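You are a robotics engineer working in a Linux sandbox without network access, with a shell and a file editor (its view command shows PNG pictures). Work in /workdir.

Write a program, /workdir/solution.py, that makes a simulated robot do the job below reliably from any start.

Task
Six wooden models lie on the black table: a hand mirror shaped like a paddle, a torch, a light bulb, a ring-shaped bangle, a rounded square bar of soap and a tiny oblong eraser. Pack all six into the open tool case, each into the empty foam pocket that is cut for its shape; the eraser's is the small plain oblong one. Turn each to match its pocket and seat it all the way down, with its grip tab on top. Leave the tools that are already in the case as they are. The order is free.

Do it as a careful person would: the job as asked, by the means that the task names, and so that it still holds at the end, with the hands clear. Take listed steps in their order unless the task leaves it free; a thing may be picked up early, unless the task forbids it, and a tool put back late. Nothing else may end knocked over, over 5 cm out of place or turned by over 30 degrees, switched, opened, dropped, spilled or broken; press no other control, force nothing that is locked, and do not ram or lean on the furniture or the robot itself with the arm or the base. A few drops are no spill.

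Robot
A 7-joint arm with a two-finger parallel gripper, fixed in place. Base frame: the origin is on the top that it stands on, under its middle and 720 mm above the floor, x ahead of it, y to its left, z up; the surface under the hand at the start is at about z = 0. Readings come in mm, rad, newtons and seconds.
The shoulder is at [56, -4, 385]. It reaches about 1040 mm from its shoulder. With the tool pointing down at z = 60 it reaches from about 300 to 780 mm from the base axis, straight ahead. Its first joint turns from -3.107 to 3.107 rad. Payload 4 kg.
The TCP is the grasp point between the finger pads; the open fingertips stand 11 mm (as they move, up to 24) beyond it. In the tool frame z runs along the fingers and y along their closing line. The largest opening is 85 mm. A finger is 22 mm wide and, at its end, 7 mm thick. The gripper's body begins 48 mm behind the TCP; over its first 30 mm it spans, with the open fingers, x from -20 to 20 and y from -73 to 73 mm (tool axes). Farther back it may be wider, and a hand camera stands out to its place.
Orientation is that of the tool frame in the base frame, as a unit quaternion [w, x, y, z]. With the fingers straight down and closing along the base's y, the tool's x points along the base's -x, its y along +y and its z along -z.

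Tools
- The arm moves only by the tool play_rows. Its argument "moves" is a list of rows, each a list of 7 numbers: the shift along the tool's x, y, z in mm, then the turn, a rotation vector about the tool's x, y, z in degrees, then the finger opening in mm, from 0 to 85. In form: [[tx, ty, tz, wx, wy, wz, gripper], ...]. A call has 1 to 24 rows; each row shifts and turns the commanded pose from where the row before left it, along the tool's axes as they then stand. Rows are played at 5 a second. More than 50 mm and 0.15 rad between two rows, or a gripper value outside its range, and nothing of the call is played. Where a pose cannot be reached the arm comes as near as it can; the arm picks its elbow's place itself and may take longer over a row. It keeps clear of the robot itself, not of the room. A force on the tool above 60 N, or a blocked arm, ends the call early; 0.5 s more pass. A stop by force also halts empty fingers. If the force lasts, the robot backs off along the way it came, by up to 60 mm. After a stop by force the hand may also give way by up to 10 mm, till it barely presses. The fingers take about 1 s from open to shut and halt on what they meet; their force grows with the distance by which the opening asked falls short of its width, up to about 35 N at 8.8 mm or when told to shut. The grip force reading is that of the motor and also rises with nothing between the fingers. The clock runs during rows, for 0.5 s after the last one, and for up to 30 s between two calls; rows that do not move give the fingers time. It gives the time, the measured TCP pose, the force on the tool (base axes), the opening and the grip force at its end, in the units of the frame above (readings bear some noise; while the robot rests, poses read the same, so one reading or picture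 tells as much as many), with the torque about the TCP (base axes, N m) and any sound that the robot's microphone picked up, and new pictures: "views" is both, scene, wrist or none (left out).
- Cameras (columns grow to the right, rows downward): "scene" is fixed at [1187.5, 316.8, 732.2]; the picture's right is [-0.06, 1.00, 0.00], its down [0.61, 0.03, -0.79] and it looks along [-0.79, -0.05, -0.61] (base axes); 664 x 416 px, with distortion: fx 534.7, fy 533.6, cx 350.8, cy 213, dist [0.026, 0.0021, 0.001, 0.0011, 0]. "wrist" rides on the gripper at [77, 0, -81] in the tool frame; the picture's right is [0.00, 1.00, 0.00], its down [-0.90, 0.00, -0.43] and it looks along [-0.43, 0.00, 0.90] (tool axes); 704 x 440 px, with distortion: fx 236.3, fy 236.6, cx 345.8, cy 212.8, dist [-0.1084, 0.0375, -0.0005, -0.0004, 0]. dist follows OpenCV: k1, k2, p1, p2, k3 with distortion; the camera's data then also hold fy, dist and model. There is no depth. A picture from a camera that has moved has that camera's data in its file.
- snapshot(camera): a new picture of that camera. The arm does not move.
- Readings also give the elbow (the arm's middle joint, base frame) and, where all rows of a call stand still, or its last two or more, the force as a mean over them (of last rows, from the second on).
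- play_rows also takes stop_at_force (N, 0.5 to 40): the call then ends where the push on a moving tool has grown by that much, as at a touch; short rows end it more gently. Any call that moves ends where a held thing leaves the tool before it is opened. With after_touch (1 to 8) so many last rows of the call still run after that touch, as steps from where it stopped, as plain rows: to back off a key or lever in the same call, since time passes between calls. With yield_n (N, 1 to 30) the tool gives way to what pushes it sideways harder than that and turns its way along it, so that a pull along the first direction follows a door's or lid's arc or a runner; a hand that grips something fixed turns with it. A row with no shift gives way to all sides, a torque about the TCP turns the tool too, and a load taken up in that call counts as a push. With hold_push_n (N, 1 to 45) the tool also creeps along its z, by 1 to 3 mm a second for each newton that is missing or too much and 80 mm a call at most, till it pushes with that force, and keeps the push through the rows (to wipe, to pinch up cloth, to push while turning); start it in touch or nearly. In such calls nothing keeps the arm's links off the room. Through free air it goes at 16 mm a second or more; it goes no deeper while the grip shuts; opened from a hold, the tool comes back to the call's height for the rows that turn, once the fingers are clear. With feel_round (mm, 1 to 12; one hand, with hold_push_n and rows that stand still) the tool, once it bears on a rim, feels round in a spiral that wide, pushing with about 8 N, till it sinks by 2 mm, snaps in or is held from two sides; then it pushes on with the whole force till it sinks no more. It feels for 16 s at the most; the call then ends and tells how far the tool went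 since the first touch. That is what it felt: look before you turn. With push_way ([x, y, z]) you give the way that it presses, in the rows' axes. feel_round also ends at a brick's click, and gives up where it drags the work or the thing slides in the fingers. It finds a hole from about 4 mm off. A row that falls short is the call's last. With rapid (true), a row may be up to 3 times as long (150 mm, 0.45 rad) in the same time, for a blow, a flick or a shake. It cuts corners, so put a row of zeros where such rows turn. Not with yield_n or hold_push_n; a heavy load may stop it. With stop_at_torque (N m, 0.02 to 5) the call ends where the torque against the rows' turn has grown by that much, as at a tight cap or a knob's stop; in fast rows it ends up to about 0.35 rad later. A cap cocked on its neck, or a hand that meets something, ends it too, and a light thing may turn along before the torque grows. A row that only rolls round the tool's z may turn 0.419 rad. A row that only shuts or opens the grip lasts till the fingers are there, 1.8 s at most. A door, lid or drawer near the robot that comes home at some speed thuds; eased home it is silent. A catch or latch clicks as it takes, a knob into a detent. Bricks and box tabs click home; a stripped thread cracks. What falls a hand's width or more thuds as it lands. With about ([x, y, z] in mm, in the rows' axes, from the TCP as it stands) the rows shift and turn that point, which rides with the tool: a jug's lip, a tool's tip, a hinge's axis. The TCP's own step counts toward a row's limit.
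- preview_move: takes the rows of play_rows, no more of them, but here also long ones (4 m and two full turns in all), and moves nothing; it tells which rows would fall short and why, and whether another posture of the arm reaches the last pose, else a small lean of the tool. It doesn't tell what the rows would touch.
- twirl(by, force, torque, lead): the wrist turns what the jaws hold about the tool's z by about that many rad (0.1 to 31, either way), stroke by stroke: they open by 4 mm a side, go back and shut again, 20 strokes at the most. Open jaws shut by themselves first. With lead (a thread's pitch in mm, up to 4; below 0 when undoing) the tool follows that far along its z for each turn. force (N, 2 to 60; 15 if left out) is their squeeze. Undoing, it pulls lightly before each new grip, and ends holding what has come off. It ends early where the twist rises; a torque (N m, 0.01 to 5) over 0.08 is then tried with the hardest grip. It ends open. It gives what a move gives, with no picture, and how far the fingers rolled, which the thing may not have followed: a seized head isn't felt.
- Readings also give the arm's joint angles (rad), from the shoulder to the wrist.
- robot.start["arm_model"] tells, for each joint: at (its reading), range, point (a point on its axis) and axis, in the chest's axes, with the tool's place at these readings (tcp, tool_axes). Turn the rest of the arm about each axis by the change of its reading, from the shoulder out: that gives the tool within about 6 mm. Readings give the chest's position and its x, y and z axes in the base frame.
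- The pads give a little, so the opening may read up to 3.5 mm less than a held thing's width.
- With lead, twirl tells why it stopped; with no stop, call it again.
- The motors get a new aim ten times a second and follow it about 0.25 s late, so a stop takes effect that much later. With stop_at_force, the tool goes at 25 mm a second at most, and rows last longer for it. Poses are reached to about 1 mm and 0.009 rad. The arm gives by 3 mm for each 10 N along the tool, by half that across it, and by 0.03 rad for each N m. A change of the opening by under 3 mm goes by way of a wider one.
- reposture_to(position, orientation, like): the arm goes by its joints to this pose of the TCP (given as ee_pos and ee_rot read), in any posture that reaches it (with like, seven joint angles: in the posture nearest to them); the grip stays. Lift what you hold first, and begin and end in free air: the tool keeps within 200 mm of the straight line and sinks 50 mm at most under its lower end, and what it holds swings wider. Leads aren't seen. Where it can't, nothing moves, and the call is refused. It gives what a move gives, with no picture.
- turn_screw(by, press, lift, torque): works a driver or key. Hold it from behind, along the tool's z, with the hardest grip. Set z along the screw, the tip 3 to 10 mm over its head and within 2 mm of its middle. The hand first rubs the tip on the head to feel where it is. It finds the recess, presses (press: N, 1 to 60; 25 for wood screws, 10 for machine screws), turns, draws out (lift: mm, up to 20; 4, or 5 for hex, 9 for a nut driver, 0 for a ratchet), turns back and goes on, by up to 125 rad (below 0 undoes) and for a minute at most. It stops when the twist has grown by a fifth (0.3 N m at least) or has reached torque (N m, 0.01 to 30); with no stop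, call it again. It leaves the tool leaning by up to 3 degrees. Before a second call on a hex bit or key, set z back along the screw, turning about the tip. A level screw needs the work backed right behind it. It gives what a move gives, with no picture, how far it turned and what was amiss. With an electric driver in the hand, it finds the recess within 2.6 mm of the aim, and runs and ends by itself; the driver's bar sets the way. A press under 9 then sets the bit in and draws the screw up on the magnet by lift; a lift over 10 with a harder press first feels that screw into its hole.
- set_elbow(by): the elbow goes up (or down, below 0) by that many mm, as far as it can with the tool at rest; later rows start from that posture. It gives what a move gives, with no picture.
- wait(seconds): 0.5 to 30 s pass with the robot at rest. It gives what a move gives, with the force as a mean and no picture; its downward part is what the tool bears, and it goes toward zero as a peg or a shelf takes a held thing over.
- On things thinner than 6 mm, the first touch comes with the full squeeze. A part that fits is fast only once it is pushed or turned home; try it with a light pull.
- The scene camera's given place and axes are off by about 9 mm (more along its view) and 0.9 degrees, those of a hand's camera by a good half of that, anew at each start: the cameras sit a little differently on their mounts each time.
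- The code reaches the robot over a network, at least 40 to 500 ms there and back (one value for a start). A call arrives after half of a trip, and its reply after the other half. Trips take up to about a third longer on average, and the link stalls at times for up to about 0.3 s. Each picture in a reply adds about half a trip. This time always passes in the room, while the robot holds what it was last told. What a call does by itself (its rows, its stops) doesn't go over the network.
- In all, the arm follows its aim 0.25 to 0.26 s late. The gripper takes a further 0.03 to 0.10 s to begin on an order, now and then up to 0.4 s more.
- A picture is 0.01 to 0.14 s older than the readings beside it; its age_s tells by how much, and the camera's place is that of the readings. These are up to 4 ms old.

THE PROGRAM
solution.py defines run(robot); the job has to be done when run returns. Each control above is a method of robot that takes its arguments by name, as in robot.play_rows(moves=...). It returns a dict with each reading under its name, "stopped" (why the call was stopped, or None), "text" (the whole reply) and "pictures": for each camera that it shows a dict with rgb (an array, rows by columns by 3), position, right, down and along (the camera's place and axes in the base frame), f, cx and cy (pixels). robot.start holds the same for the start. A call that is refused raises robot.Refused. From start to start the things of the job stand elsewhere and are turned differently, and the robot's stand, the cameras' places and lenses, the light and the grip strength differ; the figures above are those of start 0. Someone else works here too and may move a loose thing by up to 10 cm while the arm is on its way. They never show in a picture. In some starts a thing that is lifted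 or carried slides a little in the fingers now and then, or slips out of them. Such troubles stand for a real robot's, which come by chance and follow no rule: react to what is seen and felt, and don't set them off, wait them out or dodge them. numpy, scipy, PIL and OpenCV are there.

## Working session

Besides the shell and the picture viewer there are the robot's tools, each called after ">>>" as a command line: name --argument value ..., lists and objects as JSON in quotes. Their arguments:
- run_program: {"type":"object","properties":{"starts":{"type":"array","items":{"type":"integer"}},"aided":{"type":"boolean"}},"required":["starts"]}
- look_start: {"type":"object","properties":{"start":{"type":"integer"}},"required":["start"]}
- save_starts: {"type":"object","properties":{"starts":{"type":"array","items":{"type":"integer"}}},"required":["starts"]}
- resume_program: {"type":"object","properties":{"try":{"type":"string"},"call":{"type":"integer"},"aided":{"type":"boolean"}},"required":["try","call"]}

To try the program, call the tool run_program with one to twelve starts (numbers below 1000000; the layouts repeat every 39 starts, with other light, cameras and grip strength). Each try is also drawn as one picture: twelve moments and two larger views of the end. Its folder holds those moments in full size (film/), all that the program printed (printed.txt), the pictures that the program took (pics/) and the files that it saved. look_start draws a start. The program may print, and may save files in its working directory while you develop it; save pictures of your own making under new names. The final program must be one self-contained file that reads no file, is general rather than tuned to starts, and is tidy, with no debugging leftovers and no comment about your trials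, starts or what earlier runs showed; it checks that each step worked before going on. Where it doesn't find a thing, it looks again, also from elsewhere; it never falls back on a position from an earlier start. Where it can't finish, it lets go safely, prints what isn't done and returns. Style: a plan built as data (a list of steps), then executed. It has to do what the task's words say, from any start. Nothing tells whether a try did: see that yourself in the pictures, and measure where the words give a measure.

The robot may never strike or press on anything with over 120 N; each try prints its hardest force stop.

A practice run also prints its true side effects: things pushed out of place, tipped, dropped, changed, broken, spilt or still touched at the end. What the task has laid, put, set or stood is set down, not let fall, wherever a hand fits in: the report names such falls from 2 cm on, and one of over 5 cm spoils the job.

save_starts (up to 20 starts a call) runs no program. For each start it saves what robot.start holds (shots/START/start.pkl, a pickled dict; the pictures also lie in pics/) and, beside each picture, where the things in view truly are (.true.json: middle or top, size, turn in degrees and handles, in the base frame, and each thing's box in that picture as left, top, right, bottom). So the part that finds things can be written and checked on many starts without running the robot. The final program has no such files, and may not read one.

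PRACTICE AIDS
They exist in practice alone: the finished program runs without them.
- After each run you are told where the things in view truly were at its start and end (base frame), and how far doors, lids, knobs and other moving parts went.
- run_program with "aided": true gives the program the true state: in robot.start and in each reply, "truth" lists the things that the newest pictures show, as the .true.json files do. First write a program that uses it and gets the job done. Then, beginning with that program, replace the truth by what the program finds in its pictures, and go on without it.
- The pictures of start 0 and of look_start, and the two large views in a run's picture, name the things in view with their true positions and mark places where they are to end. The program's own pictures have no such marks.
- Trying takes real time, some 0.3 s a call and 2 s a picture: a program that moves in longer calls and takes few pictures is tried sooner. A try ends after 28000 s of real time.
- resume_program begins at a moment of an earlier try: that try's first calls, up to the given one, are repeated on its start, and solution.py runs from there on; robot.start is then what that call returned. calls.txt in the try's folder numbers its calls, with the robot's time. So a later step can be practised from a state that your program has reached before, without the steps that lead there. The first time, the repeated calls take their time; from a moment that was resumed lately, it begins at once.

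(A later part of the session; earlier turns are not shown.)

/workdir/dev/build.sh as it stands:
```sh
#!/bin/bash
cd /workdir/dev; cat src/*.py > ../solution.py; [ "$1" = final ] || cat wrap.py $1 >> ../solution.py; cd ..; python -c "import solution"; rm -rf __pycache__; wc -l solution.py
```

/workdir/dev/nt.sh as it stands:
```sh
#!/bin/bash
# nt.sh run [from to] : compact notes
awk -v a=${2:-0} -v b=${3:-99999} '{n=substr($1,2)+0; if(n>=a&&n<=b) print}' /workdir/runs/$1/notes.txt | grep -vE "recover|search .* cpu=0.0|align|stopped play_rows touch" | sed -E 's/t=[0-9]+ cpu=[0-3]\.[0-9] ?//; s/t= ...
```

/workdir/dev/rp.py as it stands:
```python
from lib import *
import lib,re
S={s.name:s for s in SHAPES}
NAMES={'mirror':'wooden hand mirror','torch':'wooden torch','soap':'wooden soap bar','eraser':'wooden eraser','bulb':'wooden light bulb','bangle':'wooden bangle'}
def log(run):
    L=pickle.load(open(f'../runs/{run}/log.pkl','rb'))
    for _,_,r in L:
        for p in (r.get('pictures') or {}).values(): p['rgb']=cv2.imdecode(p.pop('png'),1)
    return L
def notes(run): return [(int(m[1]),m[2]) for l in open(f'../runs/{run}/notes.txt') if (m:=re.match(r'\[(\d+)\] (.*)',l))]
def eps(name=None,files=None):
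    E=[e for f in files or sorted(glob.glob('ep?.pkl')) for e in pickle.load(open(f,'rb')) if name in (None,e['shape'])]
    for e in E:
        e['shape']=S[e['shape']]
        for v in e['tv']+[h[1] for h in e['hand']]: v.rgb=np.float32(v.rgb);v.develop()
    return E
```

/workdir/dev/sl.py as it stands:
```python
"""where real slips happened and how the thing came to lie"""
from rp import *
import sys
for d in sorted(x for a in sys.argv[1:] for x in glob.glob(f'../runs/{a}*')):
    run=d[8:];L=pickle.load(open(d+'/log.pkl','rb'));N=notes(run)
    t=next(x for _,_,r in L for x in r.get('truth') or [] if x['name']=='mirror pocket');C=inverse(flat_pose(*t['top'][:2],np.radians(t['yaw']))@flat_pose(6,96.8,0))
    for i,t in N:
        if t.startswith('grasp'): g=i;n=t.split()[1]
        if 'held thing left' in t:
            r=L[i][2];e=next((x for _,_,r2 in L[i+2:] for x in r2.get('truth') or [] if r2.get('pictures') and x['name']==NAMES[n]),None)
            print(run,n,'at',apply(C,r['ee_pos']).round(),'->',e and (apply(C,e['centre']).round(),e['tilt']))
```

```bash
cd /workdir/dev; export OMP_NUM_THREADS=1 OPENBLAS_NUM_THREADS=1; ./build.sh; df -h /workdir | tail -1; (nohup python t3.py > o1.txt 2>&1 &)
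```

```text
1841 solution.py
/dev/vda        252G  4.5G   77G   6% /
```

>>> run_program --starts '[20,22,24,4,26,39,41,48,44,42]' --aided true

```text
start 20: the program ran to its end; ended at 816 s after 375 calls; force stops 0; side effects: none; picture: runs/012_start20/film.png
truly, at the start (base frame, mm): wooden hand mirror middle [554.0, 341.0, 18.0], turned 160.0 degrees; mirror pocket top [503.0, -99.0, 198.0], turned 0.0 degrees; wooden bangle middle [-3.0, 530.0, 16.0], turned -81.0 degrees; bangle pocket top [494.0, -5.0, 200.0], turned 60.0 degrees; wooden eraser middle [238.0, 697.0, 16.0], turned 24.0 degrees; eraser pocket top [413.0, -49.0, 199.0], turned -90.0 degrees; wooden soap bar middle [376.0, 738.0, 20.0], turned 88.0 degrees; soap pocket top [588.0, -3.0, 197.0], turned -90.0 degrees; wooden light bulb middle [316.0, 438.0, 38.0], turned 53.0 degrees; bulb pocket top [580.0, 77.0, 176.0], turned -128.0 degrees; wooden torch middle [524.0, 730.0, 29.0], turned -8.0 degrees; torch pocket top [650.0, 154.0, 186.0], turned -180.0 degrees; large wooden spanner middle [396.0, 79.0, 217.0], turned 1.0 degrees; wooden perfume bottle middle [315.0, -55.0, 212.0], turned 0.0 degrees; perfume bottle cap middle [315.0, -92.0, 200.0], turned 1.0 degrees; near stay arm middle [194.0, -97.0, 263.0], turned to -0.0 degrees (shut -4.0, open 175.0)
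truly, at the end (base frame, mm): wooden hand mirror middle [503.0, -100.0, 216.0], turned 1.0 degrees; mirror pocket top [503.0, -99.0, 198.0], turned 0.0 degrees; wooden bangle middle [494.0, -4.0, 216.0], turned 59.0 degrees; bangle pocket top [494.0, -5.0, 200.0], turned 60.0 degrees; wooden eraser middle [411.0, -50.0, 215.0], turned 90.0 degrees; eraser pocket top [412.0, -49.0, 199.0], turned -90.0 degrees; wooden soap bar middle [587.0, -2.0, 216.0], turned -90.0 degrees; soap pocket top [588.0, -3.0, 197.0], turned -90.0 degrees; wooden light bulb middle [579.0, 76.0, 215.0], turned -128.0 degrees; bulb pocket top [580.0, 77.0, 176.0], turned -128.0 degrees; wooden torch middle [649.0, 154.0, 215.0], turned -180.0 degrees; torch pocket top [650.0, 154.0, 186.0], turned -180.0 degrees; wooden screwdriver middle [384.0, 152.0, 211.0], turned 180.0 degrees; large wooden spanner middle [396.0, 79.0, 217.0], turned 1.0 degrees; near case latch middle [340.0, 273.0, 173.0], turned to 176.0 degrees (shut 0.0, open 176.0); far case latch middle [701.0, 274.0, 184.0], turned to 176.0 degrees (shut 0.0, open 176.0)
truly, parts that move: near stay arm turns from -4 (shut) to 175 (open) degrees: -0 at the start, -0 to -0 on the way, -0 at the end; tool case lid turns from 0 (shut) to 94 (open) degrees: 93.9 at the start, 93.9 to 93.9 on the way, 93.9 at the end; near stay link turns from 0 (shut) to 178 (open) degrees: -0 at the start, -0 to -0 on the way, -0 at the end; near case latch turns from 0 (shut) to 176 (open) degrees: 176 at the start, 176 to 176 on the way, 176 at the end; far case latch turns from 0 (shut) to 176 (open) degrees: 176 at the start, 176 to 176 on the way, 176 at the end
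pack the torch: it has been moved
pack the torch: it slipped out of the fingers
pack the eraser: it slipped out of the fingers
All six models are in their pockets.

start 22: the program ran to its end; ended at 843 s after 376 calls; force stops 0; side effects: none; picture: runs/012_start22/film.png
truly, at the start (base frame, mm): wooden hand mirror middle [612.0, -693.0, 18.0], turned 172.0 degrees; mirror pocket top [53.0, -494.0, 189.0], turned -90.0 degrees; wooden bangle middle [377.0, -99.0, 16.0], turned 93.0 degrees; bangle pocket top [148.0, -486.0, 191.0], turned -30.0 degrees; wooden eraser middle [535.0, -333.0, 16.0], turned -1.0 degrees; eraser pocket top [103.0, -404.0, 193.0], turned 180.0 degrees; wooden soap bar middle [807.0, -180.0, 20.0], turned -55.0 degrees; soap pocket top [149.0, -580.0, 185.0], turned 180.0 degrees; wooden light bulb middle [496.0, -464.0, 38.0], turned -32.0 degrees; bulb pocket top [229.0, -571.0, 165.0], turned 142.0 degrees; wooden torch middle [701.0, -363.0, 29.0], turned 171.0 degrees; torch pocket top [305.0, -642.0, 173.0], turned 90.0 degrees; near case latch middle [426.0, -333.0, 168.0], turned to 176.0 degrees (shut 0.0, open 176.0); wooden screwdriver middle [305.0, -376.0, 205.0], turned 90.0 degrees; large wooden spanner middle [232.0, -388.0, 211.0], turned -89.0 degrees; wooden perfume bottle middle [96.0, -307.0, 209.0], turned 2.0 degrees
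truly, at the end (base frame, mm): wooden hand mirror middle [54.0, -493.0, 207.0], turned -90.0 degrees; mirror pocket top [53.0, -494.0, 189.0], turned -90.0 degrees; wooden bangle middle [150.0, -486.0, 207.0], turned -31.0 degrees; bangle pocket top [148.0, -486.0, 191.0], turned -30.0 degrees; wooden eraser middle [103.0, -404.0, 208.0], turned 0.0 degrees; eraser pocket top [103.0, -404.0, 193.0], turned 180.0 degrees; wooden soap bar middle [150.0, -580.0, 204.0], turned -180.0 degrees; soap pocket top [149.0, -580.0, 185.0], turned 180.0 degrees; wooden light bulb middle [226.0, -571.0, 203.0], turned 142.0 degrees; bulb pocket top [229.0, -571.0, 165.0], turned 142.0 degrees; wooden torch middle [305.0, -643.0, 201.0], turned 90.0 degrees; torch pocket top [305.0, -642.0, 173.0], turned 90.0 degrees; wooden screwdriver middle [305.0, -376.0, 205.0], turned 90.0 degrees; large wooden spanner middle [232.0, -388.0, 211.0], turned -89.0 degrees; near case latch middle [426.0, -333.0, 168.0], turned to 176.0 degrees (shut 0.0, open 176.0); wooden perfume bottle middle [96.0, -307.0, 209.0], turned 2.0 degrees
truly, parts that move: near case latch turns from 0 (shut) to 176 (open) degrees: 176 at the start, 176 to 176 on the way, 176 at the end; far case latch turns from 0 (shut) to 176 (open) degrees: 176 at the start, 176 to 176 on the way, 176 at the end; far stay arm turns from -4 (shut) to 175 (open) degrees: -0 at the start, -0 to -0 on the way, -0 at the end; far stay link turns from 0 (shut) to 178 (open) degrees: -0 at the start, -0 to -0 on the way, -0 at the end; near stay arm turns from -4 (shut) to 175 (open) degrees: -0 at the start, -0 to -0 on the way, -0 at the end
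pack the bulb: it slipped out of the fingers
pack the mirror: it slipped out of the fingers
pack the mirror: it slipped out of the fingers
pack the mirror: it slipped out of the fingers
pack the mirror: it slipped out of the fingers
All six models are in their pockets.

start 24: the program ran to its end; ended at 688 s after 268 calls; force stops 0; side effects: none; picture: runs/012_start24/film.png
truly, at the start (base frame, mm): wooden hand mirror middle [478.0, 415.0, 18.0], turned 129.0 degrees; mirror pocket top [494.0, 3.0, 189.0], turned 0.0 degrees; wooden bangle middle [130.0, 532.0, 16.0], turned 88.0 degrees; bangle pocket top [486.0, 98.0, 191.0], turned 60.0 degrees; wooden eraser middle [214.0, 721.0, 16.0], turned 2.0 degrees; eraser pocket top [404.0, 53.0, 193.0], turned -90.0 degrees; wooden soap bar middle [368.0, 728.0, 20.0], turned 160.0 degrees; soap pocket top [580.0, 99.0, 185.0], turned -90.0 degrees; wooden light bulb middle [278.0, 540.0, 38.0], turned 53.0 degrees; bulb pocket top [571.0, 179.0, 165.0], turned -128.0 degrees; wooden torch middle [732.0, 589.0, 29.0], turned -2.0 degrees; torch pocket top [642.0, 256.0, 173.0], turned 180.0 degrees; near case latch middle [333.0, 376.0, 168.0], turned to 176.0 degrees (shut 0.0, open 176.0); wooden screwdriver middle [376.0, 255.0, 205.0], turned 180.0 degrees; large wooden spanner middle [388.0, 182.0, 211.0], turned 1.0 degrees; near stay arm middle [188.0, 6.0, 262.0], turned to -0.0 degrees (shut -4.0, open 175.0)
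truly, at the end (base frame, mm): wooden hand mirror middle [495.0, 4.0, 207.0], turned 0.0 degrees; mirror pocket top [494.0, 3.0, 189.0], turned 0.0 degrees; wooden bangle middle [486.0, 99.0, 207.0], turned 60.0 degrees; bangle pocket top [486.0, 98.0, 191.0], turned 60.0 degrees; wooden eraser middle [404.0, 53.0, 208.0], turned 90.0 degrees; eraser pocket top [404.0, 53.0, 193.0], turned -90.0 degrees; wooden soap bar middle [580.0, 100.0, 204.0], turned 0.0 degrees; soap pocket top [580.0, 99.0, 185.0], turned -90.0 degrees; wooden light bulb middle [571.0, 178.0, 203.0], turned -128.0 degrees; bulb pocket top [571.0, 179.0, 165.0], turned -128.0 degrees; wooden torch middle [641.0, 256.0, 201.0], turned -180.0 degrees; torch pocket top [642.0, 256.0, 173.0], turned 180.0 degrees; large wooden spanner middle [388.0, 182.0, 211.0], turned 1.0 degrees; wooden screwdriver middle [376.0, 255.0, 205.0], turned 180.0 degrees; wooden perfume bottle middle [307.0, 46.0, 209.0], turned 92.0 degrees; perfume bottle cap middle [307.0, 9.0, 197.0], turned 90.0 degrees
truly, parts that move: near case latch turns from 0 (shut) to 176 (open) degrees: 176 at the start, 176 to 176 on the way, 176 at the end; near stay arm turns from -4 (shut) to 175 (open) degrees: -0 at the start, -0 to -0 on the way, -0 at the end; tool case lid turns from 0 (shut) to 94 (open) degrees: 93.9 at the start, 93.9 to 93.9 on the way, 93.9 at the end; far case latch turns from 0 (shut) to 176 (open) degrees: 176 at the start, 176 to 176 on the way, 176 at the end; red sunglasses left temple turns from 88 (shut) to 0 (open) degrees: -0 at the start, -0 to -0 on the way, -0 at the end; red sunglasses right temple turns from 88 (shut) to 0 (open) degrees: 0 at the start, 0 to 0 on the way, 0 at the end
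All six models are in their pockets.

start 4: the program ran to its end; ended at 747 s after 326 calls; force stops 0; side effects: none; picture: runs/012_start4/film.png
truly, at the start (base frame, mm): wooden hand mirror middle [161.0, 322.0, 18.0], turned -1.0 degrees; mirror pocket top [306.0, 747.0, 189.0], turned -180.0 degrees; wooden bangle middle [474.0, 173.0, 16.0], turned -38.0 degrees; bangle pocket top [314.0, 652.0, 191.0], turned -120.0 degrees; wooden eraser middle [604.0, -46.0, 16.0], turned -176.0 degrees; eraser pocket top [396.0, 697.0, 193.0], turned 90.0 degrees; wooden soap bar middle [350.0, -100.0, 20.0], turned -74.0 degrees; soap pocket top [220.0, 651.0, 185.0], turned 90.0 degrees; wooden light bulb middle [464.0, 326.0, 38.0], turned -176.0 degrees; wooden torch middle [389.0, 32.0, 29.0], turned 6.0 degrees; torch pocket top [158.0, 494.0, 173.0], turned 0.0 degrees; near case latch middle [467.0, 374.0, 168.0], turned to 176.0 degrees (shut 0.0, open 176.0)
truly, at the end (base frame, mm): wooden hand mirror middle [306.0, 748.0, 207.0], turned -180.0 degrees; mirror pocket top [306.0, 747.0, 189.0], turned -180.0 degrees; wooden bangle middle [314.0, 652.0, 207.0], turned -120.0 degrees; bangle pocket top [314.0, 652.0, 191.0], turned -120.0 degrees; wooden eraser middle [396.0, 697.0, 208.0], turned -90.0 degrees; eraser pocket top [396.0, 697.0, 193.0], turned 90.0 degrees; wooden soap bar middle [220.0, 651.0, 204.0], turned 180.0 degrees; soap pocket top [220.0, 651.0, 185.0], turned 90.0 degrees; wooden light bulb middle [228.0, 573.0, 203.0], turned 52.0 degrees; bulb pocket top [229.0, 571.0, 165.0], turned 52.0 degrees; wooden torch middle [159.0, 495.0, 201.0], turned 0.0 degrees; torch pocket top [158.0, 494.0, 173.0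], turned 0.0 degrees; wooden screwdriver middle [424.0, 495.0, 205.0], turned 0.0 degrees; large wooden spanner middle [412.0, 568.0, 211.0], turned -179.0 degrees; near case latch middle [467.0, 374.0, 168.0], turned to 176.0 degrees (shut 0.0, open 176.0); far case latch middle [107.0, 374.0, 168.0], turned to 176.0 degrees (shut 0.0, open 176.0)
truly, parts that move: near case latch turns from 0 (shut) to 176 (open) degrees: 176 at the start, 176 to 176 on the way, 176 at the end; far case latch turns from 0 (shut) to 176 (open) degrees: 176 at the start, 176 to 176 on the way, 176 at the end; far stay arm turns from -4 (shut) to 175 (open) degrees: -0 at the start, -0 to -0 on the way, -0 at the end; near stay arm turns from -4 (shut) to 175 (open) degrees: -0 at the start, -0 to -0 on the way, -0 at the end
pack the bangle: it slipped out of the fingers
All six models are in their pockets.

start 26: the program ran to its end; ended at 667 s after 301 calls; force stops 0; side effects: none; picture: runs/012_start26/film.png
truly, at the start (base frame, mm): wooden hand mirror middle [435.0, -575.0, 18.0], turned 17.0 degrees; mirror pocket top [53.0, -494.0, 189.0], turned -90.0 degrees; wooden bangle middle [626.0, 70.0, 16.0], turned 74.0 degrees; bangle pocket top [148.0, -486.0, 191.0], turned -30.0 degrees; wooden eraser middle [882.0, -180.0, 16.0], turned -103.0 degrees; eraser pocket top [103.0, -404.0, 193.0], turned 180.0 degrees; wooden soap bar middle [774.0, -319.0, 20.0], turned 71.0 degrees; soap pocket top [149.0, -580.0, 185.0], turned 180.0 degrees; wooden light bulb middle [542.0, -278.0, 38.0], turned 28.0 degrees; bulb pocket top [229.0, -571.0, 165.0], turned 142.0 degrees; wooden torch middle [732.0, -519.0, 29.0], turned -167.0 degrees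; torch pocket top [305.0, -642.0, 173.0], turned 90.0 degrees; near stay link middle [-66.0, -192.0, 357.0], turned to -0.0 degrees (shut 0.0, open 178.0); near stay arm middle [56.0, -188.0, 262.0], turned to -0.0 degrees (shut -4.0, open 175.0); wooden perfume bottle middle [96.0, -307.0, 209.0], turned 2.0 degrees; perfume bottle cap middle [59.0, -307.0, 197.0], turned 0.0 degrees
truly, at the end (base frame, mm): wooden hand mirror middle [53.0, -494.0, 207.0], turned -90.0 degrees; mirror pocket top [53.0, -494.0, 189.0], turned -90.0 degrees; wooden bangle middle [148.0, -485.0, 207.0], turned -30.0 degrees; bangle pocket top [148.0, -486.0, 191.0], turned -30.0 degrees; wooden eraser middle [103.0, -405.0, 208.0], turned 0.0 degrees; eraser pocket top [103.0, -404.0, 193.0], turned 180.0 degrees; wooden soap bar middle [150.0, -581.0, 204.0], turned -90.0 degrees; soap pocket top [149.0, -580.0, 185.0], turned 180.0 degrees; wooden light bulb middle [229.0, -574.0, 203.0], turned 142.0 degrees; bulb pocket top [229.0, -571.0, 165.0], turned 142.0 degrees; wooden torch middle [306.0, -643.0, 201.0], turned 90.0 degrees; torch pocket top [305.0, -642.0, 173.0], turned 90.0 degrees; wooden screwdriver middle [305.0, -376.0, 205.0], turned 90.0 degrees; large wooden spanner middle [232.0, -388.0, 211.0], turned -89.0 degrees; near case latch middle [426.0, -333.0, 168.0], turned to 176.0 degrees (shut 0.0, open 176.0); wooden perfume bottle middle [96.0, -307.0, 209.0], turned 2.0 degrees
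truly, parts that move: near stay link turns from 0 (shut) to 178 (open) degrees: -0 at the start, -0 to -0 on the way, -0 at the end; near stay arm turns from -4 (shut) to 175 (open) degrees: -0 at the start, -0 to -0 on the way, -0 at the end; near case latch turns from 0 (shut) to 176 (open) degrees: 176 at the start, 176 to 176 on the way, 176 at the end; far case latch turns from 0 (shut) to 176 (open) degrees: 176 at the start, 176 to 176 on the way, 176 at the end; far stay arm turns from -4 (shut) to 175 (open) degrees: -0 at the start, -0 to -0 on the way, -0 at the end
pack the torch: the fingers shut to 0 mm instead of 7 mm
All six models are in their pockets.

start 39: the program ran to its end; ended at 577 s after 249 calls; force stops 0; side effects: none; picture: runs/012_start39/film.png
truly, at the start (base frame, mm): wooden hand mirror middle [505.0, 382.0, 18.0], turned 18.0 degrees; mirror pocket top [494.0, -96.0, 189.0], turned 0.0 degrees; wooden bangle middle [144.0, 363.0, 16.0], turned 130.0 degrees; bangle pocket top [486.0, -2.0, 191.0], turned 60.0 degrees; wooden eraser middle [319.0, 531.0, 16.0], turned 84.0 degrees; eraser pocket top [404.0, -47.0, 193.0], turned -90.0 degrees; wooden soap bar middle [381.0, 700.0, 20.0], turned -30.0 degrees; soap pocket top [580.0, -1.0, 185.0], turned -90.0 degrees; wooden light bulb middle [288.0, 346.0, 38.0], turned 133.0 degrees; bulb pocket top [571.0, 79.0, 165.0], turned -128.0 degrees; wooden torch middle [599.0, 609.0, 29.0], turned 18.0 degrees; torch pocket top [642.0, 156.0, 173.0], turned 180.0 degrees; near case latch middle [333.0, 276.0, 168.0], turned to 176.0 degrees (shut 0.0, open 176.0); wooden screwdriver middle [376.0, 155.0, 205.0], turned 180.0 degrees; large wooden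 spanner middle [388.0, 82.0, 211.0], turned 1.0 degrees
truly, at the end (base frame, mm): wooden hand mirror middle [493.0, -97.0, 207.0], turned 0.0 degrees; mirror pocket top [494.0, -96.0, 189.0], turned 0.0 degrees; wooden bangle middle [486.0, -2.0, 207.0], turned 60.0 degrees; bangle pocket top [486.0, -2.0, 191.0], turned 60.0 degrees; wooden eraser middle [405.0, -47.0, 208.0], turned 90.0 degrees; eraser pocket top [404.0, -47.0, 193.0], turned -90.0 degrees; wooden soap bar middle [581.0, 0.0, 204.0], turned 180.0 degrees; soap pocket top [580.0, -1.0, 185.0], turned -90.0 degrees; wooden light bulb middle [572.0, 78.0, 203.0], turned -128.0 degrees; bulb pocket top [571.0, 79.0, 165.0], turned -128.0 degrees; wooden torch middle [643.0, 156.0, 201.0], turned 180.0 degrees; torch pocket top [642.0, 156.0, 173.0], turned -180.0 degrees; wooden screwdriver middle [376.0, 155.0, 205.0], turned 180.0 degrees; near case latch middle [333.0, 276.0, 168.0], turned to 176.0 degrees (shut 0.0, open 176.0); large wooden spanner middle [388.0, 82.0, 211.0], turned 1.0 degrees; wooden perfume bottle middle [307.0, -54.0, 209.0], turned 92.0 degrees
truly, parts that move: near case latch turns from 0 (shut) to 176 (open) degrees: 176 at the start, 176 to 176 on the way, 176 at the end; far case latch turns from 0 (shut) to 176 (open) degrees: 176 at the start, 176 to 176 on the way, 176 at the end
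All six models are in their pockets.

start 41: the program ran to its end; ended at 585 s after 247 calls; force stops 0; side effects: none; picture: runs/012_start41/film.png
truly, at the start (base frame, mm): wooden hand mirror middle [421.0, 266.0, 18.0], turned 123.0 degrees; mirror pocket top [736.0, -37.0, 189.0], turned 45.0 degrees; wooden bangle middle [268.0, -137.0, 16.0], turned -39.0 degrees; bangle pocket top [664.0, 24.0, 191.0], turned 105.0 degrees; wooden eraser middle [33.0, 392.0, 16.0], turned -70.0 degrees; eraser pocket top [637.0, -65.0, 193.0], turned -45.0 degrees; wooden soap bar middle [123.0, 440.0, 20.0], turned 122.0 degrees; soap pocket top [729.0, 92.0, 185.0], turned -45.0 degrees; wooden light bulb middle [18.0, 259.0, 38.0], turned 162.0 degrees; wooden torch middle [296.0, 455.0, 29.0], turned 24.0 degrees; torch pocket top [662.0, 246.0, 173.0], turned -135.0 degrees; near case latch middle [358.0, 112.0, 168.0], turned to 176.0 degrees (shut 0.0, open 176.0); wooden screwdriver middle [474.0, 57.0, 205.0], turned -135.0 degrees; large wooden spanner middle [534.0, 14.0, 211.0], turned 46.0 degrees; far case latch middle [613.0, 367.0, 168.0], turned to 176.0 degrees (shut 0.0, open 176.0); tool case middle [665.0, 61.0, 135.0], turned -45.0 degrees
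truly, at the end (base frame, mm): wooden hand mirror middle [736.0, -37.0, 207.0], turned 45.0 degrees; mirror pocket top [736.0, -37.0, 189.0], turned 45.0 degrees; wooden bangle middle [663.0, 24.0, 207.0], turned 105.0 degrees; bangle pocket top [664.0, 24.0, 191.0], turned 105.0 degrees; wooden eraser middle [636.0, -65.0, 208.0], turned 135.0 degrees; eraser pocket top [637.0, -65.0, 193.0], turned -45.0 degrees; wooden soap bar middle [728.0, 93.0, 204.0], turned 135.0 degrees; soap pocket top [729.0, 92.0, 185.0], turned -45.0 degrees; wooden light bulb middle [668.0, 142.0, 203.0], turned -83.0 degrees; bulb pocket top [666.0, 142.0, 165.0], turned -83.0 degrees; wooden torch middle [663.0, 246.0, 201.0], turned -135.0 degrees; torch pocket top [662.0, 246.0, 173.0], turned -135.0 degrees; wooden screwdriver middle [474.0, 57.0, 205.0], turned -135.0 degrees; large wooden spanner middle [534.0, 14.0, 211.0], turned 46.0 degrees; near case latch middle [358.0, 112.0, 168.0], turned to 176.0 degrees (shut 0.0, open 176.0); far case latch middle [613.0, 367.0, 168.0], turned to 176.0 degrees (shut 0.0, open 176.0)
truly, parts that move: near case latch turns from 0 (shut) to 176 (open) degrees: 176 at the start, 176 to 176 on the way, 176 at the end; far case latch turns from 0 (shut) to 176 (open) degrees: 176 at the start, 176 to 176 on the way, 176 at the end; near stay arm turns from -4 (shut) to 175 (open) degrees: -0 at the start, -0 to -0 on the way, -0 at the end
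All six models are in their pockets.

start 48: the program ran to its end; ended at 880 s after 354 calls; force stops 0; side effects: none; picture: runs/012_start48/film.png
truly, at the start (base frame, mm): wooden hand mirror middle [475.0, -142.0, 18.0], turned 143.0 degrees; mirror pocket top [494.0, -547.0, 189.0], turned 0.0 degrees; wooden bangle middle [116.0, -292.0, 16.0], turned 92.0 degrees; bangle pocket top [486.0, -452.0, 191.0], turned 60.0 degrees; wooden eraser middle [184.0, 285.0, 16.0], turned 72.0 degrees; eraser pocket top [404.0, -497.0, 193.0], turned -90.0 degrees; wooden soap bar middle [363.0, 182.0, 20.0], turned -37.0 degrees; soap pocket top [580.0, -451.0, 185.0], turned -90.0 degrees; wooden light bulb middle [285.0, -83.0, 38.0], turned 102.0 degrees; wooden torch middle [619.0, 143.0, 29.0], turned 70.0 degrees; torch pocket top [642.0, -294.0, 173.0], turned 180.0 degrees; near stay arm middle [188.0, -544.0, 262.0], turned to -0.0 degrees (shut -4.0, open 175.0); large wooden spanner middle [387.0, -368.0, 211.0], turned 1.0 degrees; wooden perfume bottle middle [306.0, -504.0, 209.0], turned 92.0 degrees; perfume bottle cap middle [306.0, -541.0, 197.0], turned 90.0 degrees; wooden screwdriver middle [376.0, -295.0, 205.0], turned 180.0 degrees
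truly, at the end (base frame, mm): wooden hand mirror middle [494.0, -547.0, 207.0], turned 0.0 degrees; mirror pocket top [494.0, -547.0, 189.0], turned 0.0 degrees; wooden bangle middle [485.0, -452.0, 207.0], turned 60.0 degrees; bangle pocket top [486.0, -452.0, 191.0], turned 60.0 degrees; wooden eraser middle [404.0, -497.0, 208.0], turned -90.0 degrees; eraser pocket top [404.0, -497.0, 193.0], turned -90.0 degrees; wooden soap bar middle [581.0, -450.0, 204.0], turned 90.0 degrees; soap pocket top [580.0, -451.0, 185.0], turned -90.0 degrees; wooden light bulb middle [573.0, -372.0, 203.0], turned -130.0 degrees; bulb pocket top [571.0, -371.0, 165.0], turned -128.0 degrees; wooden torch middle [642.0, -295.0, 201.0], turned 180.0 degrees; torch pocket top [642.0, -294.0, 173.0], turned 180.0 degrees; large wooden spanner middle [387.0, -368.0, 211.0], turned 1.0 degrees; wooden screwdriver middle [376.0, -295.0, 205.0], turned 180.0 degrees; near case latch middle [333.0, -174.0, 168.0], turned to 176.0 degrees (shut 0.0, open 176.0); wooden perfume bottle middle [306.0, -504.0, 209.0], turned 92.0 degrees
truly, parts that move: near stay arm turns from -4 (shut) to 175 (open) degrees: -0 at the start, -0 to -0 on the way, -0 at the end; near case latch turns from 0 (shut) to 176 (open) degrees: 176 at the start, 176 to 176 on the way, 176 at the end; far case latch turns from 0 (shut) to 176 (open) degrees: 176 at the start, 176 to 176 on the way, 176 at the end; red sunglasses left temple turns from 88 (shut) to 0 (open) degrees: -0 at the start, -0 to -0 on the way, -0 at the end; red sunglasses right temple turns from 88 (shut) to 0 (open) degrees: 0 at the start, 0 to 0 on the way, 0 at the end; far stay arm turns from -4 (shut) to 175 (open) degrees: -0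 at the start, -0 to -0 on the way, -0 at the end; tool case lid turns from 0 (shut) to 94 (open) degrees: 93.9 at the start, 93.9 to 93.9 on the way, 93.9 at the end; far stay link turns from 0 (shut) to 178 (open) degrees: -0 at the start, -0 to -0 on the way, -0 at the end
pack the torch: it slipped out of the fingers
pack the soap: the fingers shut to 0 mm instead of 7 mm
All six models are in their pockets.

start 44: the program ran to its end; ended at 754 s after 345 calls; force stops 0; side effects: none; picture: runs/012_start44/film.png
truly, at the start (base frame, mm): wooden hand mirror middle [547.0, 228.0, 18.0], turned -125.0 degrees; mirror pocket top [877.0, -178.0, 189.0], turned 45.0 degrees; wooden bangle middle [363.0, -266.0, 16.0], turned -32.0 degrees; bangle pocket top [805.0, -117.0, 191.0], turned 105.0 degrees; wooden eraser middle [429.0, 57.0, 16.0], turned -88.0 degrees; eraser pocket top [778.0, -206.0, 193.0], turned -45.0 degrees; wooden soap bar middle [268.0, 306.0, 20.0], turned 131.0 degrees; soap pocket top [870.0, -49.0, 185.0], turned -45.0 degrees; wooden light bulb middle [302.0, -24.0, 38.0], turned -99.0 degrees; wooden torch middle [371.0, 399.0, 29.0], turned 145.0 degrees; torch pocket top [803.0, 105.0, 173.0], turned -135.0 degrees; near case latch middle [500.0, -29.0, 168.0], turned to 176.0 degrees (shut 0.0, open 176.0); wooden screwdriver middle [616.0, -84.0, 205.0], turned -135.0 degrees; large wooden spanner middle [676.0, -127.0, 211.0], turned 46.0 degrees
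truly, at the end (base frame, mm): wooden hand mirror middle [877.0, -179.0, 207.0], turned 45.0 degrees; mirror pocket top [877.0, -178.0, 189.0], turned 45.0 degrees; wooden bangle middle [805.0, -117.0, 207.0], turned 105.0 degrees; bangle pocket top [805.0, -117.0, 191.0], turned 105.0 degrees; wooden eraser middle [778.0, -207.0, 208.0], turned -45.0 degrees; eraser pocket top [778.0, -206.0, 193.0], turned -45.0 degrees; wooden soap bar middle [871.0, -49.0, 204.0], turned 45.0 degrees; soap pocket top [870.0, -49.0, 185.0], turned -45.0 degrees; wooden light bulb middle [809.0, 1.0, 203.0], turned -83.0 degrees; bulb pocket top [807.0, 1.0, 165.0], turned -83.0 degrees; wooden torch middle [805.0, 105.0, 201.0], turned -135.0 degrees; torch pocket top [803.0, 105.0, 173.0], turned -135.0 degrees; wooden screwdriver middle [616.0, -84.0, 205.0], turned -135.0 degrees; near case latch middle [500.0, -29.0, 168.0], turned to 176.0 degrees (shut 0.0, open 176.0); large wooden spanner middle [676.0, -127.0, 211.0], turned 46.0 degrees; wooden perfume bottle middle [714.0, -280.0, 209.0], turned 137.0 degrees
truly, parts that move: near case latch turns from 0 (shut) to 176 (open) degrees: 176 at the start, 176 to 176 on the way, 176 at the end; far case latch turns from 0 (shut) to 176 (open) degrees: 176 at the start, 176 to 176 on the way, 176 at the end; near stay arm turns from -4 (shut) to 175 (open) degrees: -0 at the start, -0 to -0 on the way, -0 at the end; red sunglasses left temple turns from 88 (shut) to 0 (open) degrees: -0 at the start, -0 to -0 on the way, -0 at the end; far stay arm turns from -4 (shut) to 175 (open) degrees: -0 at the start, -0 to -0 on the way, -0 at the end; near stay link turns from 0 (shut) to 178 (open) degrees: -0 at the start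, -0 to -0 on the way, -0 at the end
pack the bulb: it is no longer where it was
All six models are in their pockets.

start 42: the program ran to its end; ended at 905 s after 388 calls; force stops 0; side effects: none; picture: runs/012_start42/film.png
truly, at the start (base frame, mm): wooden hand mirror middle [708.0, 185.0, 18.0], turned -3.0 degrees; mirror pocket top [494.0, -246.0, 189.0], turned 0.0 degrees; wooden bangle middle [13.0, 456.0, 16.0], turned 170.0 degrees; bangle pocket top [486.0, -152.0, 191.0], turned 60.0 degrees; wooden eraser middle [177.0, 447.0, 16.0], turned -61.0 degrees; eraser pocket top [404.0, -197.0, 193.0], turned -90.0 degrees; wooden soap bar middle [341.0, 402.0, 20.0], turned -137.0 degrees; soap pocket top [580.0, -151.0, 185.0], turned -90.0 degrees; wooden light bulb middle [205.0, 336.0, 38.0], turned 97.0 degrees; bulb pocket top [571.0, -71.0, 165.0], turned -128.0 degrees; wooden torch middle [574.0, 374.0, 29.0], turned 168.0 degrees; torch pocket top [642.0, 6.0, 173.0], turned 180.0 degrees; large wooden spanner middle [388.0, -68.0, 211.0], turned 1.0 degrees; wooden screwdriver middle [376.0, 5.0, 205.0], turned 180.0 degrees; wooden perfume bottle middle [307.0, -204.0, 209.0], turned 92.0 degrees; tool case middle [513.0, -127.0, 135.0], turned -90.0 degrees
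truly, at the end (base frame, mm): wooden hand mirror middle [495.0, -247.0, 207.0], turned 0.0 degrees; mirror pocket top [494.0, -246.0, 189.0], turned 0.0 degrees; wooden bangle middle [487.0, -152.0, 207.0], turned 60.0 degrees; bangle pocket top [486.0, -152.0, 191.0], turned 60.0 degrees; wooden eraser middle [404.0, -197.0, 208.0], turned -89.0 degrees; eraser pocket top [404.0, -197.0, 193.0], turned -90.0 degrees; wooden soap bar middle [580.0, -151.0, 204.0], turned -180.0 degrees; soap pocket top [580.0, -151.0, 185.0], turned -90.0 degrees; wooden light bulb middle [570.0, -72.0, 203.0], turned -127.0 degrees; bulb pocket top [571.0, -71.0, 165.0], turned -128.0 degrees; wooden torch middle [642.0, 5.0, 201.0], turned 180.0 degrees; torch pocket top [642.0, 6.0, 173.0], turned -180.0 degrees; wooden screwdriver middle [376.0, 5.0, 205.0], turned 180.0 degrees; large wooden spanner middle [388.0, -68.0, 211.0], turned 1.0 degrees; near case latch middle [333.0, 126.0, 168.0], turned to 176.0 degrees (shut 0.0, open 176.0); far case latch middle [693.0, 126.0, 168.0], turned to 176.0 degrees (shut 0.0, open 176.0)
truly, parts that move: tool case lid turns from 0 (shut) to 94 (open) degrees: 93.9 at the start, 93.9 to 93.9 on the way, 93.9 at the end; near case latch turns from 0 (shut) to 176 (open) degrees: 176 at the start, 176 to 176 on the way, 176 at the end; far case latch turns from 0 (shut) to 176 (open) degrees: 176 at the start, 176 to 176 on the way, 176 at the end; near stay arm turns from -4 (shut) to 175 (open) degrees: -0 at the start, -0 to -0 on the way, -0 at the end; near stay link turns from 0 (shut) to 178 (open) degrees: -0 at the start, -0 to -0 on the way, -0 at the end
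pack the bulb: it slipped out of the fingers
pack the bulb: it slipped out of the fingers
pack the mirror: it has slid in the fingers
All six models are in their pockets.
```

```bash
cd /workdir/dev; export OMP_NUM_THREADS=1 OPENBLAS_NUM_THREADS=1; tail -8 o1.txt | cut -c1-200; python an.py 012 | cut -c1-170 | head -70; python sl.py 012 | cut -c1-200
```

```text
20 2 bul:S-0/001 tor:E30/001 mir:S-5>25/111 soa:S20/111 ban:S-0/111 era:S-5/111 12
21 0 bul:S-25/001 tor:E40/111* tor:E5/111 mir:S-5>50/111 soa:S5/101 ban:S-5/111 era:S-0/111 8
22 0 bul:S5/011 tor:S10/101 mir:E50/111* mir:S-5/111 soa:S20/111 ban:S-10/111 era:S-0/101 12
23 0 bul:S-10/001 tor:S50/112* tor:E-5/111 mir:S-0/111 soa:E20/111 ban:S-0/111 era:S-5/111 14
24 0 bul:S5/001 tor:S30tw/111* tor:E25/111 mir:S-5>80/101 soa:E20/111 ban:S-0/111 era:S-15/111 5
25 0 bul:S-0/011 tor:S50/011* tor:E-0/111 mir:S-15/111 soa:S5/111 ban:S-0/101 era:S-5/111 7
26 0 bul:S-0/101 tor:E50/101* tor:S10/111 mir:S35tw>170/101* mir:S-10/111 soa:E15/111 ban:S-0/111 era:S-35/111 30
27 0 bul:S-0/111 tor:E5/001 mir:S-25>80/112 soa:S-0/111 ban:S-0/111 era:S-5/111 6
012_start20 76:SETB approach it has been moved | 87:lies 117 | 87:stage torch w33 l-20 >116 | 117:lies 117 | 117:stage torch w50 l86 >30 | 148:lies 117 | 148:stage torch 
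012_start22 44:SLIP | 61:lies 28 | 73:meas bulb err [-0.4, 0.7, 5.0] 0/2 | 126:stage mirror w44 l50 >0 | 136:SLIP | 147:stage mirror w44 l50 >0 | 156:SLIP | 166:stage mir
012_start24 67:stage torch w7 l30 >0
012_start26 64:stage torch w50 l45 >0 | 100:SETB grasp the fingers shut to 0 mm ins | 137:stage mirror w7 l35 >0
012_start39 R30 | R32 | R33 | R35
012_start4 38:stage bulb w26 l35 >0 | 115:meas torch err [-1.3, -0.5, -3.8] 0/3 | 136:stage mirror w7 l40 >0 | R156 | 249:SLIP
012_start41 
012_start42 75:SLIP | 94:lies 110 | 94:stage bulb w56 l7 >82 | 107:SLIP | 122:lies 110 | 122:stage bulb w56 l7 >82 | 156:lies 93 | 223:stage mirror w7 l30 >0 | 233:SETB l
012_start44 36:stage bulb w8 l35 >0 | 70:SETB inspect it is no longer where it w | 85:lies 28 | 149:stage mirror w7 l-0 >0 | 242:stage bangle w7 l-5 >0
012_start48 81:SLIP | 97:lies 20 | 97:stage torch w50 l10 >0 | 163:stage mirror w44 l-15 >0 | 234:SETB grasp the fingers shut to 0 mm ins | 295:meas bangle err [-0.3, 0.9
012_start20 torch at [-239.  509.   73.] -> (array([-243.,  498.,   28.]), 20)
012_start22 bulb at [-40. 342. 129.] -> (array([-45., 365.,  35.]), 28)
012_start22 mirror at [174. 422.  86.] -> (array([190., 465.,  18.]), 0)
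012_start22 mirror at [-78. 554. 309.] -> (array([168., 486.,  18.]), 0)
012_start4 bangle at [-209.  403.  222.] -> (array([-219.,  417.,   16.]), 0)
012_start42 bulb at [-125.  444.  228.] -> (array([-182.,  499.,   18.]), 110)
012_start42 bulb at [-186.  484.   86.] -> (array([-195.,  493.,   18.]), 110)
012_start48 torch at [171. 494. 205.] -> (array([161., 553.,  28.]), 20)
```

```bash
cd /workdir/dev; ./nt.sh 012_start22 120 235 | cut -c1-190; ./nt.sh 012_start20 60 215 | cut -c1-190; ./nt.sh 012_start26 85 112 | cut -c1-190;  ./nt.sh 012_start44 30 86 | cut -c1-190
```

```text
[126] inspect mirror [-0.5 0.2 -0.3] yaw 0.1 tilt 0/0 true [612 -693 18] z [0 36]
[126] grip mirror w=44 lean=50 goal=[-541 517 -0] tilt=0 
[133] approach mirror [-0.6 0 -0.5] yaw 0.1 tilt 0.1/0 true [612 -693 18] z [0 36]
[135] grasp mirror (44 23.9 [-0.6 -0.6 -0.3])
[136] stopped play_rows stopped in row 7: the held thing left the tool; the commanded pose is now the measured one F [-0.1 0.5 0] gap 0.3
[136] SETBACK lift it slipped out of the fingers
[142] search mirror 
[147] inspect mirror [-0.5 0.6 -0.4] yaw 0.4 tilt 0.1/0 true [615 -690 18] z [0 36]
[147] grip mirror w=44 lean=50 goal=[-541 517 -0] tilt=0 
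[151] approach mirror [-0.5 0.4 -0.7] yaw 0.4 tilt 0.2/0 true [615 -690 18] z [0 36]
[153] grasp mirror (44.1 23.7 [0.2 0 0.4])
[155] ml  ([0.7 0.3 -0.1 -0.2 0 -0] '[-0.2 -0.1 -0.6] yaw 0.3 tilt 0.2/0 true [612 -690 64] z [46 82]' 44.1 '0.88/0.7')
[156] stopped reposture_to the held thing left the tool; the commanded pose is now the measured one F [1.6 1.6 2.4] gap 0.2
[161] search mirror 
[166] inspect mirror [-0.5 -0.2 -0.4] yaw 0.4 tilt 0.1/0 true [636 -668 18] z [0 36]
[166] grip mirror w=7 lean=30 twist=0.6 goal=[-557 459 -0] tilt=0 
[171] approach mirror [-0.4 -0 -0.2] yaw 0.6 tilt 0.2/0 true [636 -668 18] z [0 36]
[173] grasp mirror (6.8 23.7 [0.9 0.5 0.7])
[175] ml  ([1.7 0.1 1.2 0 0.3 -0.1] '[-1.8 1.7 0.9] yaw 0.1 tilt 0.3/0 true [629 -695 63] z [45 81]' 6.8 '0.80/0.7')
[179] ml  ([2.8 0 4.2 0.1 -0.2 -0.2] '[0.2 -0.8 -1.4] yaw 0.1 tilt 0.2/0 true [602 63 62] z [44 81]' 6.8 '0.94/0.7 SLID')
[181] ml  ([2.9 0.1 4.2 0.1 -0.2 -0.2] '[0.2 -0 -1.3] yaw 0 tilt 0.2/0 true [603 59 27] z [9 46]' 6.8 '0.95/0.7')
[184] lower  ([0.2 0.3 -1.7 -0.1 -0.1 0.2] [-0.1 -0.1 -0.1])
[186] confirm mirror ('[1.8 -0.3 -10.7] yaw 0.2 tilt 0.2/0 true [603 59 27] z [9 46]' 'seat' [0.2 0.3 -1.7 -0.1 -0.1 0.2] 0.95)
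[193] inspect mirror [-0.5 -0.7 -0.4] yaw 0.1 tilt 0/0 true [605 59 18] z [0 36]
[193] grip mirror w=7 lean=-0 goal=[-6 -97 189] tilt=0 
[200] approach mirror [-0.7 -0.5 -0.8] yaw 0.1 tilt 0.1/0 true [605 59 18] z [0 36]
[202] grasp mirror (6.8 23 [-0.4 0.4 0.1])
[203] SETBACK lift it slipped out of the fingers
[209] search mirror 
[215] inspect mirror [-0.1 -0.7 -0.4] yaw 0.6 tilt 0/0 true [602 60 18] z [0 36]
[215] grip mirror w=7 lean=-0 goal=[-6 -97 189] tilt=0 
[220] approach mirror [-0.1 -0.4 -0.7] yaw 0.7 tilt 0.1/0 true [602 60 18] z [0 36]
[222] grasp mirror (6.5 23.9 [0.8 -0.9 -0.1])
[223] SETBACK lift it slipped out of the fingers
[229] search mirror 
[235] inspect mirror [-0.2 -0.2 -0.3] yaw 0.1 tilt 0/0 true [602 61 18] z [0 36]
[235] grip mirror cpu=46.7 w=7 lean=-20 goal=[-6 -97 189] tilt=0 
[66] confirm bulb ('[0.6 0.4 -0.5] yaw 0.6 tilt 2.7/2 true [579 76 215] z [175 255]' 'seat' [-1.2 1.4 0.1 -0.2 1.4 0.3] 0.75)
[72] inspect torch [-0.3 0.5 -0.7] yaw -0.5 tilt 1.1/0 true [524 730 29] z [0 58]
[72] grip torch w=50 lean=30 goal=[142 156 173] tilt=0 
[76] SETBACK approach it has been moved
[87] inspect torch [0.4 -0.6 0.1] yaw -0.2 tilt 112.5/117 true [530 691 18] z [-27 64]
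[87] grip torch w=33 lean=-20 goal=[-267 487 30] tilt=116 
[94] approach torch [0.4 -0.6 -0.1] yaw -0.2 tilt 114.1/117 true [530 691 18] z [-27 64]
[96] grasp torch (29.7 40.9 [0.1 0 0.9])
[98] ml  ([-0.3 0.3 -0.8 -0.2 -0 0.3] '[0.2 -0.5 -0.1] yaw -0.5 tilt 114.2/117 true [530 690 63] z [17 108]' 29.7 '0.88/0.4')
[101] ml  ([0.1 0.1 -1.2 -0 0.1 0.1] '[0 -1 0.9] yaw -0.3 tilt 114.3/119 true [267 496 64] z [16 112]' 29.7 '0.78/0.4')
[103] ml  ([0.1 0 -1.2 0 0.1 0] '[-0.4 -1.3 0.1] yaw -0.2 tilt 114.2/119 true [269 495 27] z [-21 75]' 29.7 '0.71/0.4')
[106] lower  ([1.1 -0.1 -0.3 0.2 -0.3 0.4] [-0.4 0.9 0.2])
[108] confirm torch ('[-0.9 -1.2 -7.4] yaw -0.3 tilt 114/119 true [269 495 27] z [-21 75]' 'seat' [1.1 -0.1 -0.3 0.2 -0.3 0.4] 0.11)
[117] inspect torch [-0.3 -0.7 1.3] yaw -0 tilt 113.4/117 true [268 496 18] z [-27 64]
[117] grip torch w=50 lean=86 goal=[-251 498 0] tilt=30 
[121] approach torch [-0.3 -0.6 1.2] yaw 0 tilt 113.1/117 true [268 496 18] z [-27 64]
[123] grasp torch (50.1 40.4 [0 0.3 0.3])
[125] ml  ([-0 0.1 0.6 0 0.1 -0.2] '[-0.7 0 0.5] yaw 0.1 tilt 113.2/116 true [269 495 63] z [17 108]' 50.1 '0.63/0.6')
[131] ml  ([0 0.4 0.5 0.4 0.1 -0.3] '[-0.6 -0.5 0.4] yaw 0.5 tilt 28.4/32 true [276 495 72] z [32 112]' 50.1 '0.68/0.5')
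[133] ml  ([0 0.4 0.5 0.4 0.1 -0.3] '[-1.2 0.2 0.7] yaw 0.1 tilt 28.4/32 true [275 494 35] z [-4 75]' 50.1 '0.67/0.5')
[136] lower  ([-0.6 -0.2 0.8 0.2 0.1 -0.1] [0.6 -0.3 0.6])
[138] confirm torch ('[-0.2 1.3 -6.8] yaw 0.1 tilt 28.4/32 true [275 494 35] z [-4 75]' 'seat' [-0.6 -0.2 0.8 0.2 0.1 -0.1] 0.08)
[148] inspect torch [-0.9 -0.6 1.4] yaw -0.5 tilt 113.7/117 true [312 497 18] z [-27 64]
[148] grip torch w=50 lean=86 goal=[-251 498 0] tilt=30 
[152] approach torch [-0.9 -0.6 1.3] yaw -0.5 tilt 113.3/117 true [312 497 18] z [-27 64]
[154] grasp torch (49.7 39.1 [-0.1 -0.3 0.3])
[156] ml  ([-0.5 0.2 -0.1 -0.1 0.1 0] '[-0.2 0.3 1.3] yaw -0.5 tilt 113.3/116 true [311 496 63] z [18 109]' 49.7 '0.63/0.5')
[162] ml  ([-0.2 -0.2 0.5 0.3 0.2 -0] '[-1.3 1.1 0.5] yaw 0.5 tilt 28.5/29 true [276 494 71] z [33 110]' 49.7 '0.60/0.5')
[163] stopped play_rows stopped in row 9: the held thing left the tool; the commanded pose is now the measured one F [-0.9 0.1 -0.2] gap 0.1
[171] search torch 
[181] inspect torch [-0.4 0.1 -0] yaw -0.1 tilt 20.9/20 true [266 496 28] z [-8 65]
[181] grip torch w=50 lean=-0 goal=[142 156 173] tilt=0 
[189] approach torch [-0.7 0.1 -0.1] yaw -0.1 tilt 20.6/20 true [266 496 28] z [-8 65]
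[191] grasp torch (49.8 40.3 [0.1 -0.6 -0.2])
[193] ml  ([-0.3 -0.1 0.3 -0.1 -0 0.1] '[-1.1 0.4 -1.1] yaw -0.1 tilt 20.8/20 true [265 496 74] z [37 110]' 49.8 '0.92/0.9')
[196] ml  ([-0.5 0.1 0 -0.1 0 0.1] '[0.2 0.4 -0.4] yaw 0.2 tilt 1.8/2 true [649 153 296] z [264 328]' 49.8 '0.95/0.6')
[198] ml  ([-0.5 0.1 0 -0 0 0.1] '[0.2 -0 -0.8] yaw 0.2 tilt 1.8/2 true [649 155 260] z [227 292]' 49.8 '0.93/0.7')
[201] lower  ([-0.4 -0.4 -1.2 -0.1 0.2 -0.1] [-0.5 -0.2 0.4])
[211] confirm torch ('[-0.2 0.2 -0.8] yaw 0.4 tilt 2/2 true [649 154 215] z [183 247]' 'seat' [0.1 0.5 -1.7 0.3 0.3 0.2] 0.86)
[93] inspect torch [-0.2 0.4 -0.3] yaw -0.1 tilt 0.4/0 true [604 -147 29] z [0 58]
[93] grip torch w=7 lean=10 goal=[142 156 173] tilt=0 
[97] approach torch [-0.2 0.1 -0.3] yaw -0.1 tilt 0.9/0 true [604 -147 29] z [0 58]
[100] SETBACK grasp the fingers shut to 0 mm instead of 7 mm
[107] inspect torch [0.6 0 -0.1] yaw 0 tilt 0.5/0 true [672 -185 29] z [0 58]
[107] grip torch w=7 lean=10 goal=[142 156 173] tilt=0 
[111] approach torch [0.6 -0.5 0.1] yaw -0 tilt 1.8/0 true [672 -185 29] z [0 58]
[36] inspect bulb [0.8 0.1 1.2] yaw -0.8 tilt 2.6/2 true [302 -24 38] z [-1 78]
[36] grip bulb w=8 lean=35 goal=[194 594 -0] tilt=0 
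[44] approach bulb [0.7 0 1.1] yaw -0.7 tilt 2.6/2 true [302 -24 38] z [-1 78]
[46] grasp bulb (7.5 22.7 [-0.5 0.5 0.5])
[48] ml  ([0.7 -0.1 0.4 0 -0.1 -0] '[0.4 -0.4 0.4] yaw 0.2 tilt 2.7/3 true [302 -25 82] z [42 122]' 7.5 '0.86/0.5')
[52] ml  ([0.5 0.2 0.3 -0.1 -0.1 0] '[0.8 -0.7 0.5] yaw -0 tilt 0.3/1 true [531 453 83] z [43 122]' 7.5 '0.85/0.5')
[54] ml  ([0.6 0.2 0.3 -0.1 -0.1 0] '[0.4 -0.6 0.7] yaw -0 tilt 0.2/1 true [531 453 46] z [7 86]' 7.5 '0.86/0.5')
[57] lower  ([0.1 1 1.5 0.1 -0.2 -0] [-0.2 -0.1 0.4])
[59] confirm bulb ('[1.5 -1 -6.5] yaw -0 tilt 0.2/1 true [531 453 46] z [7 86]' 'seat' [0.1 1 1.5 0.1 -0.2 -0] 0.87)
[70] SETBACK inspect it is no longer where it was
[75] search bulb 
[85] inspect bulb cpu=4 [-0.7 -0.2 0.6] yaw -1 tilt 28/28 true [508 369 35] z [-12 83]
[85] grip bulb w=26 lean=20 goal=[71 79 165] tilt=0 
```

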